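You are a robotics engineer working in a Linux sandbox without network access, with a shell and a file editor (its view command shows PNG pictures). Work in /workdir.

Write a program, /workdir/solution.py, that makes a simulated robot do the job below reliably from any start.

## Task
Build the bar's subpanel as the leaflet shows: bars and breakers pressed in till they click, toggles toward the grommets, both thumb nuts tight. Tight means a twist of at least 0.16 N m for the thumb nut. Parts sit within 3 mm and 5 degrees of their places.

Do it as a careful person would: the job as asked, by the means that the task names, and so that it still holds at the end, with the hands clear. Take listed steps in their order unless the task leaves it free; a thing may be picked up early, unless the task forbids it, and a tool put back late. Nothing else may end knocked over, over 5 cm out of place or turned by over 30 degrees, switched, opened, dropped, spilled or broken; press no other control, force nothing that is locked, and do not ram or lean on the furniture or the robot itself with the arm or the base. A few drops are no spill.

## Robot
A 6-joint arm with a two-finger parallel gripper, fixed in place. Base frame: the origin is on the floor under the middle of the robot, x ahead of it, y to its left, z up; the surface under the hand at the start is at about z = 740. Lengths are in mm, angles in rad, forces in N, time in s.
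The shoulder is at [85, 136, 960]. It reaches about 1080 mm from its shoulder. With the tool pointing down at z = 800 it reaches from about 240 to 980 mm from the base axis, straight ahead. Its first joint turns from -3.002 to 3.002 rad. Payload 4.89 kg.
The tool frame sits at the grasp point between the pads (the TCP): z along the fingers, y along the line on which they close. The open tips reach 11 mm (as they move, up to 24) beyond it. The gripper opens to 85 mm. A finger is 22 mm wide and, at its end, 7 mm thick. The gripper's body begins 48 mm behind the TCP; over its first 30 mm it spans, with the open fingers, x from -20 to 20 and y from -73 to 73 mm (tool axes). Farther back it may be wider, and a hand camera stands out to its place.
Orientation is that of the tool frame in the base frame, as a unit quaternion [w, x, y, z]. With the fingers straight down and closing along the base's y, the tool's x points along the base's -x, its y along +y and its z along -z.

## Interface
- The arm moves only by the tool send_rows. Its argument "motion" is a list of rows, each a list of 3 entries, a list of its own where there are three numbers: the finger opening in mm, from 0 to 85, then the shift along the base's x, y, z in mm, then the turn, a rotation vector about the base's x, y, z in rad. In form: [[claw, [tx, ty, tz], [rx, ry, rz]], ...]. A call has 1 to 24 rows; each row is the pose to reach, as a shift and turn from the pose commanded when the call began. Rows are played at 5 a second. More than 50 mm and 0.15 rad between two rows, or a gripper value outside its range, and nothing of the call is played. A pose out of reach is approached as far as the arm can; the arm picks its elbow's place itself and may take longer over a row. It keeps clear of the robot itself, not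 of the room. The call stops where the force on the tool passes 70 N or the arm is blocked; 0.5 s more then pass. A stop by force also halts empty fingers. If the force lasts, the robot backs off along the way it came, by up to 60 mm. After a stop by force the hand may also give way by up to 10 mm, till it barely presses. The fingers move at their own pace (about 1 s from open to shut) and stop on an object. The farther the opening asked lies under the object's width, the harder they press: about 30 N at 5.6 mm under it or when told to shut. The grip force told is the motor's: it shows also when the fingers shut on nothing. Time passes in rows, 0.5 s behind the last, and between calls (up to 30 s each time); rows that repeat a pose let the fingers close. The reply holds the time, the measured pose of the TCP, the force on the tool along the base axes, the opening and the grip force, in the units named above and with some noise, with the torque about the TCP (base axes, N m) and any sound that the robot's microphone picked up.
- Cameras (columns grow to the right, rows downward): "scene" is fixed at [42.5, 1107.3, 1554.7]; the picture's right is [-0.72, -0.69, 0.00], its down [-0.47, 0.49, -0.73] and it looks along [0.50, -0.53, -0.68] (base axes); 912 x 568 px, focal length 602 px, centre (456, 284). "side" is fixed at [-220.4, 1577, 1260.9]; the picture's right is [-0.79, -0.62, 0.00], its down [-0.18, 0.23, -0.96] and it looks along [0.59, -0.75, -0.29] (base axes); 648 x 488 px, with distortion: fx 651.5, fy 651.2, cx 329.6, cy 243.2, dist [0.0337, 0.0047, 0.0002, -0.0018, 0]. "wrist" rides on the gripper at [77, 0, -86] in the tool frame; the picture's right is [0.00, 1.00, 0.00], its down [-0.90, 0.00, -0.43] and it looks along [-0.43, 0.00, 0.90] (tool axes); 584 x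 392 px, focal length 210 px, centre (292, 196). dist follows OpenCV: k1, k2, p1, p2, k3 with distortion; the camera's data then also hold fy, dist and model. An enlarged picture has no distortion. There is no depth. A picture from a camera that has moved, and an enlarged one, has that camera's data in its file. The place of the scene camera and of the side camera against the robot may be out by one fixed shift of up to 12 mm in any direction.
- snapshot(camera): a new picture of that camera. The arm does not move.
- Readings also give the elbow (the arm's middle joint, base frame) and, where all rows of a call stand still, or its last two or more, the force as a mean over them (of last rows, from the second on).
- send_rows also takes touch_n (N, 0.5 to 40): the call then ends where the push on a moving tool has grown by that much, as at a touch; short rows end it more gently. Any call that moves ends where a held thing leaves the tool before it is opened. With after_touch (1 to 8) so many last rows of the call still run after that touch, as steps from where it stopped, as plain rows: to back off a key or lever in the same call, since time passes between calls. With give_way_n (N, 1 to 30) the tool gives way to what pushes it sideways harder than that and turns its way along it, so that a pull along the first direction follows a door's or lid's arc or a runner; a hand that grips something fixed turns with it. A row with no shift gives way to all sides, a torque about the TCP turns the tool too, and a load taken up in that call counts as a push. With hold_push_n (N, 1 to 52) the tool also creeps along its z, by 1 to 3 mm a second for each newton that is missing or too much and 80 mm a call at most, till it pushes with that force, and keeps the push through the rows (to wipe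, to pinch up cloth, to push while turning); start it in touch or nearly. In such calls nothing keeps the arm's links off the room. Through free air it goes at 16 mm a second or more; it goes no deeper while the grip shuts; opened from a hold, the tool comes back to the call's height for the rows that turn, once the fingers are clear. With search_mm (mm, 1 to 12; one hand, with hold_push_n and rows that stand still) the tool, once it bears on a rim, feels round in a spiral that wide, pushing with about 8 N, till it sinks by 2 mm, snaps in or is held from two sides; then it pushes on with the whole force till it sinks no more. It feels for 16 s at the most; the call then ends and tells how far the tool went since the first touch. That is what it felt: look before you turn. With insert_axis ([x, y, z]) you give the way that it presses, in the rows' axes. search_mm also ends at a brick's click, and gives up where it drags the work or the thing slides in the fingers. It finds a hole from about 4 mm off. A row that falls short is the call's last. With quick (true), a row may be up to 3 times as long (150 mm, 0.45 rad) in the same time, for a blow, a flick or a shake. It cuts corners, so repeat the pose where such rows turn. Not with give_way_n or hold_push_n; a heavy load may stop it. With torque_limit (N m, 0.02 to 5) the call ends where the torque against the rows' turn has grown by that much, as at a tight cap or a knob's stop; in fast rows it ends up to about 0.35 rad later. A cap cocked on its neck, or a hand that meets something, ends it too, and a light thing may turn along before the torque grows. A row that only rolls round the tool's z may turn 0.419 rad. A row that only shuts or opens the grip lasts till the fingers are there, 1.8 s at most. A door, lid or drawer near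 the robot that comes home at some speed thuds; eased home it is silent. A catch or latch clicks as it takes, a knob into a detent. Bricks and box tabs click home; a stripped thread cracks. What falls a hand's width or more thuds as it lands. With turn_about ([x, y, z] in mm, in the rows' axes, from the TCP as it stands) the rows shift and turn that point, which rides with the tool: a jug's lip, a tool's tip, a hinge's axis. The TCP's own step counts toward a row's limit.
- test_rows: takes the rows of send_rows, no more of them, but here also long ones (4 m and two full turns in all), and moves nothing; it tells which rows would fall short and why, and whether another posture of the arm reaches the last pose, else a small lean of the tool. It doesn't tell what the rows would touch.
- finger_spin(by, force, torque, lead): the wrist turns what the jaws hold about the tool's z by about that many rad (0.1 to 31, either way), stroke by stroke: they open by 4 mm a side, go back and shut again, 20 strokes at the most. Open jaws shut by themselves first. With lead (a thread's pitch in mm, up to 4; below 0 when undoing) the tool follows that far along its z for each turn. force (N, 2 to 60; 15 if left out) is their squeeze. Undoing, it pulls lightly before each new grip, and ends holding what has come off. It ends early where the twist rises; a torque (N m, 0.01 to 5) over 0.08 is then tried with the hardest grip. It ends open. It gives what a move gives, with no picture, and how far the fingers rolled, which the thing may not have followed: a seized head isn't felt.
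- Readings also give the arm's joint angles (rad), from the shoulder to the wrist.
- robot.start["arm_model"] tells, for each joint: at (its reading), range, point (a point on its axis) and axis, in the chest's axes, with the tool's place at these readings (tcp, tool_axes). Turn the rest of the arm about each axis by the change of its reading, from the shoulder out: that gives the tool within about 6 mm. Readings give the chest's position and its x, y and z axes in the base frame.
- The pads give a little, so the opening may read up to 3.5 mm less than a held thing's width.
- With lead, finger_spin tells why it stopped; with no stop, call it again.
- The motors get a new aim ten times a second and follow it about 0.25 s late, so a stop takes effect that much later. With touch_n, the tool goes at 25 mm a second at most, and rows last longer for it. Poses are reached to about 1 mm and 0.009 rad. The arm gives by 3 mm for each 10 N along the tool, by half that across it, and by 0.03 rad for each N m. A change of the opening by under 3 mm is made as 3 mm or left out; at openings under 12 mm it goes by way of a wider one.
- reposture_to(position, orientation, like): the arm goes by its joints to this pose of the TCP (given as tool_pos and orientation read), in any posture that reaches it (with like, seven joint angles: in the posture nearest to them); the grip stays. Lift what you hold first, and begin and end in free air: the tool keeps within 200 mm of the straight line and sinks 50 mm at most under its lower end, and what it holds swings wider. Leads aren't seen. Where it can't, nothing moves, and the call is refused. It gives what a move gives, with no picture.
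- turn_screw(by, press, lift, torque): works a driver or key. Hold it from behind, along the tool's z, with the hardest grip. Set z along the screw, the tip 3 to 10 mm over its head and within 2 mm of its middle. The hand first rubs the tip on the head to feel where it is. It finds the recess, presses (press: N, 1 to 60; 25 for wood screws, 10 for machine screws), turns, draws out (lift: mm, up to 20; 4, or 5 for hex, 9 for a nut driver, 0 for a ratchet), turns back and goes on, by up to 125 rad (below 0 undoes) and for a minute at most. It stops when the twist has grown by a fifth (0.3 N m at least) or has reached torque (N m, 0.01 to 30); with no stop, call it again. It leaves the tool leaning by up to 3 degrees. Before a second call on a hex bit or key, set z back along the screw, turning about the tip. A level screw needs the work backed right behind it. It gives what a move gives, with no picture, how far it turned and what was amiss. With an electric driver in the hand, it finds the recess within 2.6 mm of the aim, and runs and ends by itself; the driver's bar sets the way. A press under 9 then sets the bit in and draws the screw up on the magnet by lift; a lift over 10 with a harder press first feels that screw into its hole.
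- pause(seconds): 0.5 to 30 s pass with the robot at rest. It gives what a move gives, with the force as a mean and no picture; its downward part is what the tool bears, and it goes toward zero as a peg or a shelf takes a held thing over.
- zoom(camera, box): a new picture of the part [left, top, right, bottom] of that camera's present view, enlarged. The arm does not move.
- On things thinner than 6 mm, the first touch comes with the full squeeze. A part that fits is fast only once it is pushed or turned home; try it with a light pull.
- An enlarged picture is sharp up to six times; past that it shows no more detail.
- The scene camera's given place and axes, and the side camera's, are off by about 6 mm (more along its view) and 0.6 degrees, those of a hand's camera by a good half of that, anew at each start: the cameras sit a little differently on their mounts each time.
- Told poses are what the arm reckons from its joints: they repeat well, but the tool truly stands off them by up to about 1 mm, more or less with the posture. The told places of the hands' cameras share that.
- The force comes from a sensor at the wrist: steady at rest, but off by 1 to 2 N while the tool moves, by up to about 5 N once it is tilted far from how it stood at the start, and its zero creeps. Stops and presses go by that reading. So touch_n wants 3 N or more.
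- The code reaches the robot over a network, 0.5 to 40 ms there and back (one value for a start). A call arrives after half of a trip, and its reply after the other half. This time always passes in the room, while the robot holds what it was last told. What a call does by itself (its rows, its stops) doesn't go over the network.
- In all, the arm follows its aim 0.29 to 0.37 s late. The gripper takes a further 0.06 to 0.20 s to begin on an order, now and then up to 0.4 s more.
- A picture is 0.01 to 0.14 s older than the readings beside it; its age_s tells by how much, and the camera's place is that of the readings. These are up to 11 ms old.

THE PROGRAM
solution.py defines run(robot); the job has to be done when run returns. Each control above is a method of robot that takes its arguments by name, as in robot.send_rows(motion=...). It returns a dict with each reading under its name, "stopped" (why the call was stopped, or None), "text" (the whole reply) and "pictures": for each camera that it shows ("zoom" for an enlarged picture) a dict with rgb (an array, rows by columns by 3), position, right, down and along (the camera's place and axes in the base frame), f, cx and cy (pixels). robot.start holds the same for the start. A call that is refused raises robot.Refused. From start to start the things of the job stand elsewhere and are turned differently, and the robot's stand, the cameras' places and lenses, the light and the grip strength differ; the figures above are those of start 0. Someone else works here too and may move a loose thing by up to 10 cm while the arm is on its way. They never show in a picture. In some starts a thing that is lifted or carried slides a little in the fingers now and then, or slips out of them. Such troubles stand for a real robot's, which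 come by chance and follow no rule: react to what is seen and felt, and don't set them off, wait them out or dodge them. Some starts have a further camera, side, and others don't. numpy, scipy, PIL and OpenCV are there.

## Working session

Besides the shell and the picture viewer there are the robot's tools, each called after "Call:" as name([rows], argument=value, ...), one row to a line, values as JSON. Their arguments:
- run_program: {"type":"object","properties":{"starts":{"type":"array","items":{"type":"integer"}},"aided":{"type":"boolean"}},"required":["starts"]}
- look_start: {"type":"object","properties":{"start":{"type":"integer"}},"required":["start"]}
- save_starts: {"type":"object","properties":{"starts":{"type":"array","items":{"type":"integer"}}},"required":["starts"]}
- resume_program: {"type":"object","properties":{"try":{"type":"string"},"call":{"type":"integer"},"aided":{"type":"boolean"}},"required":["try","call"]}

Start 0 reads:
t: 0.0
tool_pos: [552.2, 47.5, 1102.9]
orientation: [0.0, 0.0, 1.0, 0.001]
ft_force: [0.0, 0.0, 0.0]
moment: [0.0, 0.0, 0.0]
finger_gap: 85.3
finger_force: 0.1
joint angles: [-0.18, -0.033, 0.0, 1.705, 1.672, 1.569, -0.18]
elbow: [47.1, 8.9, 1385.0]
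chest position: [0.0, 0.0, 960.0]
chest axes: [[1.0, 0.0, 0.0], [0.0, 1.0, 0.0], [0.0, 0.0, 1.0]]
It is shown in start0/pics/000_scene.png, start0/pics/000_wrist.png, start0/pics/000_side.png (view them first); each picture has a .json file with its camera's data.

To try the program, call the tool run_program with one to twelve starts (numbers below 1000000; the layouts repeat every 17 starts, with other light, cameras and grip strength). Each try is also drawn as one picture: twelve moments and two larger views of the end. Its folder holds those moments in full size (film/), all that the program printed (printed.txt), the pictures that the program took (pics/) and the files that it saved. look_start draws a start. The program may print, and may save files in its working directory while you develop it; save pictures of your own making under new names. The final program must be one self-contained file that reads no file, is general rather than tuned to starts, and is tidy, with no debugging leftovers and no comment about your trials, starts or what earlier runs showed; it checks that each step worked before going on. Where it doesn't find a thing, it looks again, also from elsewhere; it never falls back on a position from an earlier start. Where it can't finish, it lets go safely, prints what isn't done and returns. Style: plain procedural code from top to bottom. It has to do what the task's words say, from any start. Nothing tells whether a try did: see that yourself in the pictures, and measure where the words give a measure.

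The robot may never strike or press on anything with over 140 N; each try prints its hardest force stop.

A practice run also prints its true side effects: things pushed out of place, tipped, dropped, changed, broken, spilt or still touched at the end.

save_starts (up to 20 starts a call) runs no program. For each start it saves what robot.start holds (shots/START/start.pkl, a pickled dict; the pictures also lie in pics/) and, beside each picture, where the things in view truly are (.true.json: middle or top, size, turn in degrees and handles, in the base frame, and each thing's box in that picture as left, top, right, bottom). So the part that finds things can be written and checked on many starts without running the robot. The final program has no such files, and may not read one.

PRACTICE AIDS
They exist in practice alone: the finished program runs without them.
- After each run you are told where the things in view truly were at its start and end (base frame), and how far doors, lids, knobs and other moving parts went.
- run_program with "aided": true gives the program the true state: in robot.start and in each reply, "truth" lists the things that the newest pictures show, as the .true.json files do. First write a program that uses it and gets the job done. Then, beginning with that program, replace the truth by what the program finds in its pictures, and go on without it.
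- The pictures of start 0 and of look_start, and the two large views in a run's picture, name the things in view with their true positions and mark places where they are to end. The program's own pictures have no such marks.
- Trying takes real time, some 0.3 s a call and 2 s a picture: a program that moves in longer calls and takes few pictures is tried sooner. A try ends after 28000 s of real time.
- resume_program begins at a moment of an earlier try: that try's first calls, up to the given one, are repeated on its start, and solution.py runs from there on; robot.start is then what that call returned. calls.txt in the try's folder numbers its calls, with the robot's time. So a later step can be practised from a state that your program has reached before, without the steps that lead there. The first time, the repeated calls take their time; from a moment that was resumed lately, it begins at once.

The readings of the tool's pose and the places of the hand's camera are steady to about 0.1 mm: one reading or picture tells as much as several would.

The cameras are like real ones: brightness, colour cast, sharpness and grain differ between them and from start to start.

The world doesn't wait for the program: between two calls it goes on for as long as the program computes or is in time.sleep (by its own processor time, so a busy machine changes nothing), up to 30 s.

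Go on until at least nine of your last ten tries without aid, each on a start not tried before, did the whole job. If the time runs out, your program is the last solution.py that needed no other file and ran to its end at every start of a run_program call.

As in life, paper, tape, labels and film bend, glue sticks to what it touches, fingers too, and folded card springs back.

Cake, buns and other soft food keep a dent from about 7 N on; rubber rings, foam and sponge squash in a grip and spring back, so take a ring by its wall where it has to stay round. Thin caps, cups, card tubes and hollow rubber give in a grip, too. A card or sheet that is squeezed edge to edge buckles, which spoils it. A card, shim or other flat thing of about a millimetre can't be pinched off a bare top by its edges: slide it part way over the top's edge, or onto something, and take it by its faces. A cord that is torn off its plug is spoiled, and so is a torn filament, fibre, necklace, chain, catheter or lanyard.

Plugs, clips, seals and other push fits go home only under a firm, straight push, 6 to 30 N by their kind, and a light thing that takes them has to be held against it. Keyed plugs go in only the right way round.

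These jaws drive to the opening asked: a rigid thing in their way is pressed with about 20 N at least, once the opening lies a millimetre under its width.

```bash
cd /workdir; ls -laR . | head -50; cat start0/pics/*.json; nproc; free -g
```

```text
.:
total 16
drwxr-xr-x  4 agent agent 4096 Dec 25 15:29 .
drwxr-xr-x 22 root  root  4096 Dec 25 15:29 ..
drwxr-xr-x  2 agent agent 4096 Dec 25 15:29 pics
drwxr-xr-x  3 agent agent 4096 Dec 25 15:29 start0

./pics:
total 8
drwxr-xr-x 2 agent agent 4096 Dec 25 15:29 .
drwxr-xr-x 4 agent agent 4096 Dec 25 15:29 ..

./start0:
total 12
drwxr-xr-x 3 agent agent 4096 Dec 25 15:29 .
drwxr-xr-x 4 agent agent 4096 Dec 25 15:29 ..
drwxr-xr-x 2 agent agent 4096 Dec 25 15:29 pics

./start0/pics:
total 1632
drwxr-xr-x 2 agent agent   4096 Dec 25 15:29 .
drwxr-xr-x 3 agent agent   4096 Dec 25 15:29 ..
-rw-r--r-- 1 agent agent    197 Jan  1  1970 000_scene.json
-rw-r--r-- 1 agent agent 797097 Jan  1  1970 000_scene.png
-rw-r--r-- 1 agent agent    276 Jan  1  1970 000_side.json
-rw-r--r-- 1 agent agent 496944 Jan  1  1970 000_side.png
-rw-r--r-- 1 agent agent    193 Jan  1  1970 000_wrist.json
-rw-r--r-- 1 agent agent 349819 Jan  1  1970 000_wrist.png
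{"position": [42.5, 1107.3, 1554.7], "right": [-0.7249, -0.6889, 0.0], "down": [-0.4694, 0.4939, -0.7319], "along": [0.5042, -0.5305, -0.6814], "f": 602.2, "cx": 456.0, "cy": 284.0, "age_s": 0.068}{"position": [-220.4, 1577.0, 1260.9], "right": [-0.7866, -0.6175, 0.0], "down": [-0.1812, 0.2308, -0.956], "along": [0.5903, -0.7519, -0.2935], "f": 651.5, "cx": 329.6, "cy": 243.2, "fy": 651.2, "dist": [0.0337, 0.0047, 0.0002, -0.0018, 0], "model": "radial", "age_s": 0.056}{"position": [473.7, 46.7, 1189.0], "right": [-0.0007, 1.0, 0.0015], "down": [0.9022, -0.0001, 0.4313], "along": [0.4313, 0.0017, -0.9022], "f": 210.5, "cx": 292.0, "cy": 196.0, "age_s": 0.035}2
               total        used        free      shared  buff/cache   available
Mem:               3           0           3           0           0           3
Swap:              0           0           0
```

View /workdir/start0/pics/000_scene.png

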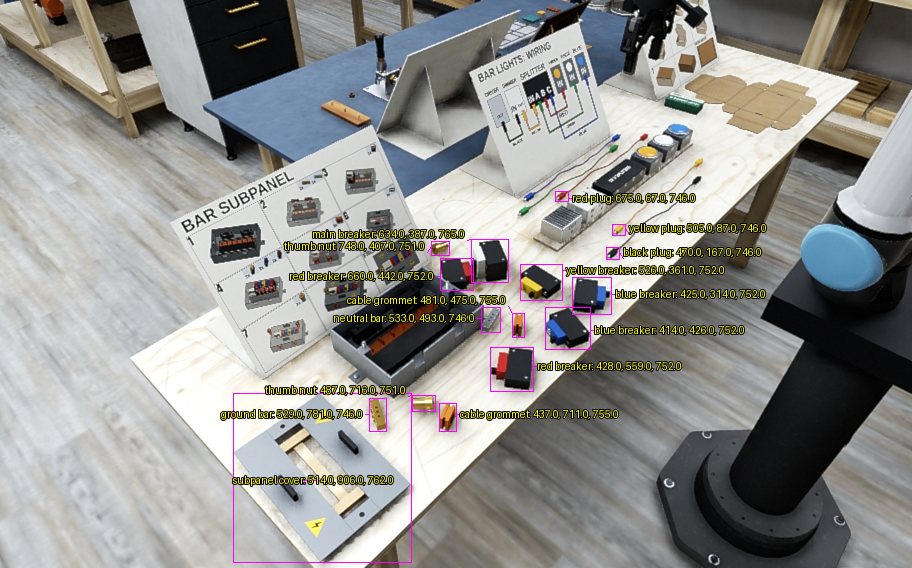

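View /workdir/start0/pics/000_wrist.png

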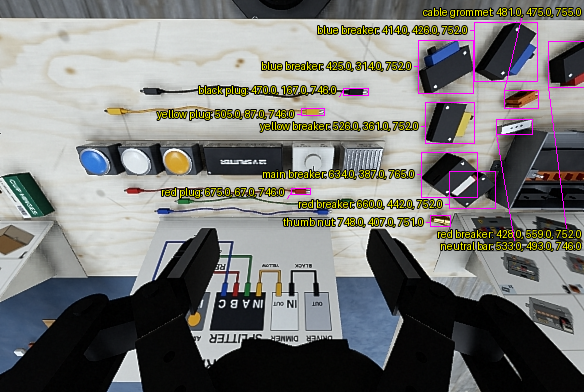

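View /workdir/start0/pics/000_side.png

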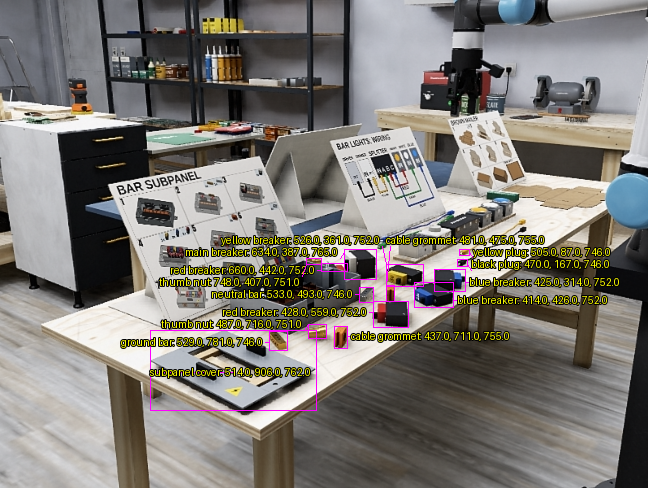

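Call:
save_starts(starts=[0,1,2,3,4,5,6,7,8,9,10,11,12,13,14,15,16])

```text
shots/0: start.pkl, pics/000_scene.true.json, pics/000_wrist.true.json, pics/000_side.true.json
shots/1: start.pkl, pics/000_scene.true.json, pics/000_wrist.true.json, pics/000_side.true.json
shots/2: start.pkl, pics/000_scene.true.json, pics/000_wrist.true.json, pics/000_side.true.json
shots/3: start.pkl, pics/000_scene.true.json, pics/000_wrist.true.json, pics/000_side.true.json
shots/4: start.pkl, pics/000_scene.true.json, pics/000_wrist.true.json, pics/000_side.true.json
shots/5: start.pkl, pics/000_scene.true.json, pics/000_wrist.true.json, pics/000_side.true.json
shots/6: start.pkl, pics/000_scene.true.json, pics/000_wrist.true.json, pics/000_side.true.json
shots/7: start.pkl, pics/000_scene.true.json, pics/000_wrist.true.json, pics/000_side.true.json
shots/8: start.pkl, pics/000_scene.true.json, pics/000_wrist.true.json, pics/000_side.true.json
shots/9: start.pkl, pics/000_scene.true.json, pics/000_wrist.true.json, pics/000_side.true.json
shots/10: start.pkl, pics/000_scene.true.json, pics/000_wrist.true.json, pics/000_side.true.json
shots/11: start.pkl, pics/000_scene.true.json, pics/000_wrist.true.json, pics/000_side.true.json
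shots/12: start.pkl, pics/000_scene.true.json, pics/000_wrist.true.json, pics/000_side.true.json
shots/13: start.pkl, pics/000_scene.true.json, pics/000_wrist.true.json, pics/000_side.true.json
shots/14: start.pkl, pics/000_scene.true.json, pics/000_wrist.true.json, pics/000_side.true.json
shots/15: start.pkl, pics/000_scene.true.json, pics/000_wrist.true.json, pics/000_side.true.json
shots/16: start.pkl, pics/000_scene.true.json, pics/000_wrist.true.json, pics/000_side.true.json
```

```bash
cd /workdir; ls shots/0/pics; cat shots/0/pics/000_scene.true.json; python3 -c "
import pickle
d=pickle.load(open('shots/0/start.pkl','rb'))
for k,v in d.items():
    if k!='pictures': print(k, v)
    else:
        for c,p in v.items(): print(c,{a:(b if a!='rgb' else b.shape) for a,b in p.items()})
"; python3 -c "import cv2,scipy,numpy,sys;print(cv2.__version__,scipy.__version__,numpy.__version__,sys.version)"; pip list 2>/dev/null
```

```text
000_scene.json
000_scene.png
000_scene.true.json
000_side.json
000_side.png
000_side.true.json
000_wrist.json
000_wrist.png
000_wrist.true.json
{"time_s": 0.0, "things": [{"name": "cable grommet", "centre": [437.0, 711.0, 755.0], "size": [32.0, 16.0, 30.0], "yaw": 111.0, "tilt": 0, "foot_top_z": [740.0, 769.0], "box": [439, 403, 456, 431]}, {"name": "cable grommet", "centre": [481.0, 475.0, 755.0], "size": [32.0, 16.0, 30.0], "yaw": -57.0, "tilt": 0, "foot_top_z": [740.0, 769.0], "box": [512, 313, 524, 337]}, {"name": "subpanel cover", "centre": [514.0, 906.0, 762.0], "size": [230.0, 160.0, 21.0], "yaw": -3.0, "tilt": 0, "foot_top_z": [752.0, 773.0], "box": [233, 393, 411, 562]}, {"name": "main breaker", "centre": [634.0, 387.0, 765.0], "size": [50.0, 72.0, 69.0], "yaw": 79.0, "tilt": 90, "foot_top_z": [740.0, 790.0], "box": [471, 239, 508, 282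]}, {"name": "red breaker", "centre": [428.0, 559.0, 752.0], "size": [24.0, 72.0, 69.0], "yaw": 60.0, "tilt": 90, "foot_top_z": [740.0, 764.0], "box": [490, 347, 533, 391]}, {"name": "blue breaker", "centre": [425.0, 314.0, 752.0], "size": [24.0, 72.0, 69.0], "yaw": -123.0, "tilt": 90, "foot_top_z": [740.0, 764.0], "box": [572, 277, 611, 314]}, {"name": "yellow breaker", "centre": [526.0, 361.0, 752.0], "size": [24.0, 72.0, 69.0], "yaw": 114.0, "tilt": 90, "foot_top_z": [740.0, 764.0], "box": [520, 264, 562, 300]}, {"name": "blue breaker", "centre": [414.0, 426.0, 752.0], "size": [24.0, 72.0, 69.0], "yaw": 95.0, "tilt": 90, "foot_top_z": [740.0, 764.0], "box": [545, 307, 590, 349]}, {"name": "red breaker", "centre": [660.0, 442.0, 752.0], "size": [24.0, 72.0, 69.0], "yaw": -99.0, "tilt": 90, "foot_top_z": [740.0, 764.0], "box": [440, 258, 473, 290]}, {"name": "neutral bar", "centre": [533.0, 493.0, 746.0], "size": [54.0, 13.0, 17.0], "yaw": 106.0, "tilt": 90, "foot_top_z": [740.0, 753.0], "box": [481, 307, 500, 332]}, {"name": "ground bar", "centre": [529.0, 781.0, 746.0], "size": [54.0, 13.0, 17.0], "yaw": 153.0, "tilt": 90, "foot_top_z": [740.0, 753.0], "box": [369, 398, 386, 431]}, {"name": "thumb nut", "centre": [487.0, 716.0, 751.0], "size": [24.0, 24.0, 33.0], "yaw": 40.0, "tilt": 82, "foot_top_z": [737.0, 765.0], "box": [412, 395, 435, 411]}, {"name": "thumb nut", "centre": [748.0, 407.0, 751.0], "size": [24.0, 24.0, 33.0], "yaw": -96.0, "tilt": 82, "foot_top_z": [737.0, 765.0], "box": [431, 241, 449, 255]}, {"name": "yellow plug", "centre": [505.0, 87.0, 746.0], "size": [12.0, 12.0, 46.0], "yaw": -90.0, "tilt": 90, "foot_top_z": [740.0, 752.0], "box": [612, 224, 625, 235]}, {"name": "red plug", "centre": [675.0, 67.0, 746.0], "size": [12.0, 12.0, 46.0], "yaw": -90.0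, "tilt": 90, "foot_top_z": [740.0, 752.0], "box": [555, 191, 568, 201]}, {"name": "black plug", "centre": [470.0, 167.0, 746.0], "size": [12.0, 12.0, 46.0], "yaw": -90.0, "tilt": 90, "foot_top_z": [740.0, 752.0], "box": [606, 247, 619, 259]}]}stopped None
text t: 0.0
tool_pos: [552.2, 47.5, 1102.9]
orientation: [0.0, 0.0, 1.0, 0.001]
ft_force: [0.0, 0.0, 0.0]
moment: [0.0, 0.0, 0.0]
finger_gap: 85.3
finger_force: 0.1
joint angles: [-0.18, -0.033, 0.0, 1.705, 1.672, 1.569, -0.18]
elbow: [47.1, 8.9, 1385.0]
chest position: [0.0, 0.0, 960.0]
chest axes: [[1.0, 0.0, 0.0], [0.0, 1.0, 0.0], [0.0, 0.0, 1.0]]
t 0.0
tool_pos [552.2, 47.5, 1102.9]
orientation [0.0, 0.0, 1.0, 0.001]
ft_force [0.0, 0.0, 0.0]
moment [0.0, 0.0, 0.0]
finger_gap 85.3
finger_force 0.1
joint angles [-0.18, -0.033, 0.0, 1.705, 1.672, 1.569, -0.18]
elbow [47.1, 8.9, 1385.0]
chest position [0.0, 0.0, 960.0]
chest axes [[1.0, 0.0, 0.0], [0.0, 1.0, 0.0], [0.0, 0.0, 1.0]]
scene {'position': array([  42.5, 1107.3, 1554.7]), 'right': array([-0.7249, -0.6889,  0.    ]), 'down': array([-0.4694,  0.4939, -0.7319]), 'along': array([ 0.5042, -0.5305, -0.6814]), 'f': 602.2, 'cx': 456.0, 'cy': 284.0, 'age_s': 0.068, 'rgb': (568, 912, 3)}
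wrist {'position': array([ 473.7,   46.7, 1189. ]), 'right': array([-7.0e-04,  1.0e+00,  1.5e-03]), 'down': array([ 9.022e-01, -1.000e-04,  4.313e-01]), 'along': array([ 0.4313,  0.0017, -0.9022]), 'f': 210.5, 'cx': 292.0, 'cy': 196.0, 'age_s': 0.035, 'rgb': (392, 584, 3)}
side {'position': array([-220.4, 1577. , 1260.9]), 'right': array([-0.7866, -0.6175,  0.    ]), 'down': array([-0.1812,  0.2308, -0.956 ]), 'along': array([ 0.5903, -0.7519, -0.2935]), 'f': 651.5, 'cx': 329.6, 'cy': 243.2, 'fy': 651.2, 'dist': array([ 0.0337,  0.0047,  0.0002, -0.0018,  0.    ]), 'model': 'radial', 'age_s': 0.056, 'rgb': (488, 648, 3)}
arm_model {'at': [-0.17942, -0.03316, 0.0, 1.70588, 1.67272, 1.56835, -0.18012], 'range': [[-2.96706, 2.96706], [-1.65806, 1.95477], [0.0, 0.0], [0.03491, 2.86234], [-1.15192, 4.76475], [-2.96706, 2.96706], [-3.05433, 3.05433]], 'point': [[60.0, 0.0, 0.0], [84.6, 135.8, 0.0], [84.6, 135.8, 0.0], [47.4, 9.4, 424.8], [431.1, -60.2, 384.9], [453.7, 64.8, 384.9], [552.2, 47.2, 285.0]], 'axis': [[0.0, 0.0, 1.0], [0.1784, 0.984, 0.0], [0.0, 0.0, 0.0], [0.1784, 0.984, 0.0], [-0.1784, -0.984, 0.0], [-0.984, 0.1784, -0.0002], [0.0007, 0.0024, -1.0]], 'slides': [False, False, False, False, False, False, False], 'tcp': [552.3, 47.5, 142.9], 'tool_axes': [[-1.0, -0.0007, -0.0007], [-0.0007, 1.0, 0.0024], [0.0007, 0.0024, -1.0]]}
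4.12.0 1.16.1 2.3.5 3.13.15 (main, Aug  5 2026, 12:25:43) [GCC 15.3.0]
```

```bash
cd /workdir; mkdir -p w; python3 -c "
import cv2,numpy as np
for j,rng in enumerate([range(0,6),range(6,12),range(12,17)]):
    ims=[cv2.imread(f'shots/{i}/pics/000_scene.png') for i in rng]
    ims=[cv2.putText(cv2.resize(im,(912,568)),str(i),(10,40),0,1.3,(0,0,255),3) for im,i in zip(ims,rng)]
    while len(ims)<6: ims.append(ims[0]*0)
    cv2.imwrite(f'w/sc{j}.png',np.vstack([np.hstack(ims[k:k+2]) for k in (0,2,4)]))
"
python3 -c "
import json,pickle
for i in range(17):
    d=pickle.load(open(f'shots/{i}/start.pkl','rb'))
    print(i,d['tool_pos'],d['orientation'],d['chest position'],d['joint angles'],{c:(p['rgb'].shape,p['f'],p['position'].round().tolist()) for c,p in d['pictures'].items()})
"
```

```text
0 [552.2, 47.5, 1102.9] [0.0, 0.0, 1.0, 0.001] [0.0, 0.0, 960.0] [-0.18, -0.033, 0.0, 1.705, 1.672, 1.569, -0.18] {'scene': ((568, 912, 3), 602.2, [42.0, 1107.0, 1555.0]), 'wrist': ((392, 584, 3), 210.5, [474.0, 47.0, 1189.0]), 'side': ((488, 648, 3), 651.5, [-220.0, 1577.0, 1261.0])}
1 [558.2, -43.2, 1104.1] [-0.001, 0.0, 1.0, 0.0] [-0.2, 0.4, 960.1] [-0.358, -0.019, 0.0, 1.688, 1.669, 1.571, -0.358] {'scene': ((568, 912, 3), 780.3, [1665.0, 123.0, 2095.0]), 'wrist': ((392, 584, 3), 210.5, [482.0, -42.0, 1190.0]), 'side': ((488, 648, 3), 548.8, [-96.0, 122.0, 1210.0])}
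2 [399.4, -322.0, 1012.8] [0.001, 0.001, 1.0, 0.001] [-0.1, -0.0, 960.0] [-1.051, -0.051, 0.0, 1.958, 1.908, 1.569, -1.049] {'scene': ((568, 912, 3), 778.5, [1196.0, -84.0, 1402.0]), 'wrist': ((392, 584, 3), 210.5, [324.0, -322.0, 1099.0]), 'side': ((488, 648, 3), 651.5, [23.0, 104.0, 1277.0])}
3 [465.9, -235.6, 1084.1] [-0.001, 0.0, 1.0, -0.001] [0.1, 0.2, 960.0] [-0.813, -0.089, 0.0, 1.806, 1.717, 1.573, -0.813] {'scene': ((568, 912, 3), 578.8, [1118.0, -237.0, 1662.0]), 'wrist': ((392, 584, 3), 210.5, [391.0, -237.0, 1170.0]), 'side': ((488, 648, 3), 567.9, [-113.0, 32.0, 1241.0])}
4 [407.6, -409.1, 1071.0] [0.0, 0.001, 1.0, 0.0] [-0.0, -0.1, 960.0] [-1.119, 0.08, 0.0, 1.67, 1.752, 1.571, -1.117] {'scene': ((568, 912, 3), 713.0, [924.0, 311.0, 1481.0]), 'wrist': ((392, 584, 3), 210.5, [330.0, -410.0, 1157.0]), 'side': ((488, 648, 3), 538.3, [-52.0, -660.0, 1277.0])}
5 [169.8, -585.3, 1005.9] [0.001, 0.0, 1.0, 0.001] [0.1, -0.1, 960.0] [-1.613, 0.258, 0.0, 1.632, 1.888, 1.569, -1.614] {'scene': ((568, 912, 3), 711.8, [1317.0, 25.0, 1450.0]), 'wrist': ((392, 584, 3), 210.5, [94.0, -586.0, 1092.0]), 'side': ((488, 648, 3), 651.5, [2039.0, 306.0, 1590.0])}
6 [555.4, -226.3, 1056.4] [0.0, 0.0, 1.0, 0.0] [-0.1, 0.0, 960.0] [-0.677, 0.105, 0.0, 1.681, 1.787, 1.571, -0.677] {'scene': ((568, 912, 3), 675.9, [1253.0, -59.0, 1504.0]), 'wrist': ((392, 584, 3), 210.5, [479.0, -225.0, 1143.0]), 'side': ((488, 648, 3), 545.4, [-63.0, 63.0, 1229.0])}
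7 [548.3, 115.4, 1095.8] [0.0, 0.0, 1.0, 0.0] [-0.0, -0.0, 959.9] [-0.038, -0.014, 0.0, 1.705, 1.691, 1.571, -0.038] {'scene': ((568, 912, 3), 604.8, [-103.0, 1030.0, 1496.0]), 'wrist': ((392, 584, 3), 210.5, [471.0, 114.0, 1182.0]), 'side': ((488, 648, 3), 554.9, [223.0, -301.0, 1227.0])}
8 [541.2, -43.9, 1098.7] [0.0, 0.0, 1.0, 0.0] [0.0, -0.1, 960.1] [-0.372, -0.059, 0.0, 1.742, 1.682, 1.571, -0.372] {'scene': ((568, 912, 3), 625.9, [844.0, 551.0, 1546.0]), 'wrist': ((392, 584, 3), 210.5, [466.0, -46.0, 1185.0]), 'side': ((488, 648, 3), 520.7, [-33.0, -380.0, 1241.0])}
9 [535.8, 165.3, 1031.9] [0.0, 0.0, 1.0, 0.0] [-0.0, -0.1, 960.1] [0.065, 0.023, 0.0, 1.836, 1.857, 1.571, 0.066] {'scene': ((568, 912, 3), 750.7, [961.0, 658.0, 1643.0]), 'wrist': ((392, 584, 3), 210.5, [460.0, 166.0, 1118.0]), 'side': ((488, 648, 3), 594.5, [51.0, -379.0, 1259.0])}
10 [430.5, -212.0, 1108.0] [-0.002, 0.0, 1.0, -0.001] [-0.0, -0.1, 959.9] [-0.836, -0.202, 0.0, 1.84, 1.637, 1.574, -0.836] {'scene': ((568, 912, 3), 780.3, [1289.0, 95.0, 1840.0]), 'wrist': ((392, 584, 3), 210.5, [355.0, -213.0, 1194.0]), 'side': ((488, 648, 3), 515.0, [-143.0, -274.0, 1239.0])}
11 [443.0, -220.4, 1029.9] [-0.001, 0.0, 1.0, -0.001] [-0.0, 0.1, 960.0] [-0.829, -0.129, 0.0, 1.983, 1.854, 1.574, -0.829] {'scene': ((568, 912, 3), 780.3, [1300.0, 355.0, 1639.0]), 'wrist': ((392, 584, 3), 210.5, [368.0, -221.0, 1116.0]), 'side': ((488, 648, 3), 583.6, [1394.0, -214.0, 1288.0])}
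12 [245.3, -514.1, 1050.3] [0.0, 0.0, 1.0, -0.001] [0.2, -0.1, 959.9] [-1.473, 0.113, 0.0, 1.689, 1.803, 1.571, -1.473] {'scene': ((568, 912, 3), 658.2, [504.0, -980.0, 1616.0]), 'wrist': ((392, 584, 3), 210.5, [169.0, -516.0, 1136.0]), 'side': ((488, 648, 3), 651.5, [1566.0, -233.0, 1103.0])}
13 [153.1, 605.5, 1084.9] [0.0, 0.0, 1.0, 0.0] [0.1, -0.0, 960.0] [1.197, 0.257, 0.0, 1.428, 1.684, 1.571, 1.197] {'scene': ((568, 912, 3), 780.3, [138.0, -217.0, 1862.0]), 'wrist': ((392, 584, 3), 210.5, [77.0, 604.0, 1171.0]), 'side': ((488, 648, 3), 558.1, [-117.0, 1308.0, 1094.0])}
14 [585.2, -146.4, 1025.6] [0.0, 0.0, 1.0, 0.0] [0.0, 0.0, 960.0] [-0.52, 0.126, 0.0, 1.738, 1.864, 1.571, -0.52] {'scene': ((568, 912, 3), 780.3, [409.0, -175.0, 1705.0]), 'wrist': ((392, 584, 3), 210.5, [507.0, -147.0, 1112.0]), 'side': ((488, 648, 3), 595.9, [510.0, 1196.0, 1189.0])}
15 [405.7, 186.6, 1109.5] [0.001, 0.0, 1.0, 0.0] [0.1, -0.1, 960.1] [0.147, -0.293, 0.0, 1.904, 1.613, 1.571, 0.147] {'scene': ((568, 912, 3), 688.8, [1107.0, 764.0, 1556.0]), 'wrist': ((392, 584, 3), 210.5, [329.0, 188.0, 1195.0]), 'side': ((488, 648, 3), 596.0, [-57.0, -96.0, 1143.0])}
16 [240.2, -364.9, 1071.8] [0.0, 0.0, 1.0, 0.0] [-0.1, 0.1, 959.9] [-1.447, -0.246, 0.0, 1.965, 1.721, 1.571, -1.447] {'scene': ((568, 912, 3), 712.4, [1344.0, -167.0, 1378.0]), 'wrist': ((392, 584, 3), 210.5, [162.0, -364.0, 1158.0]), 'side': ((488, 648, 3), 651.5, [-569.0, -93.0, 1310.0])}
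```

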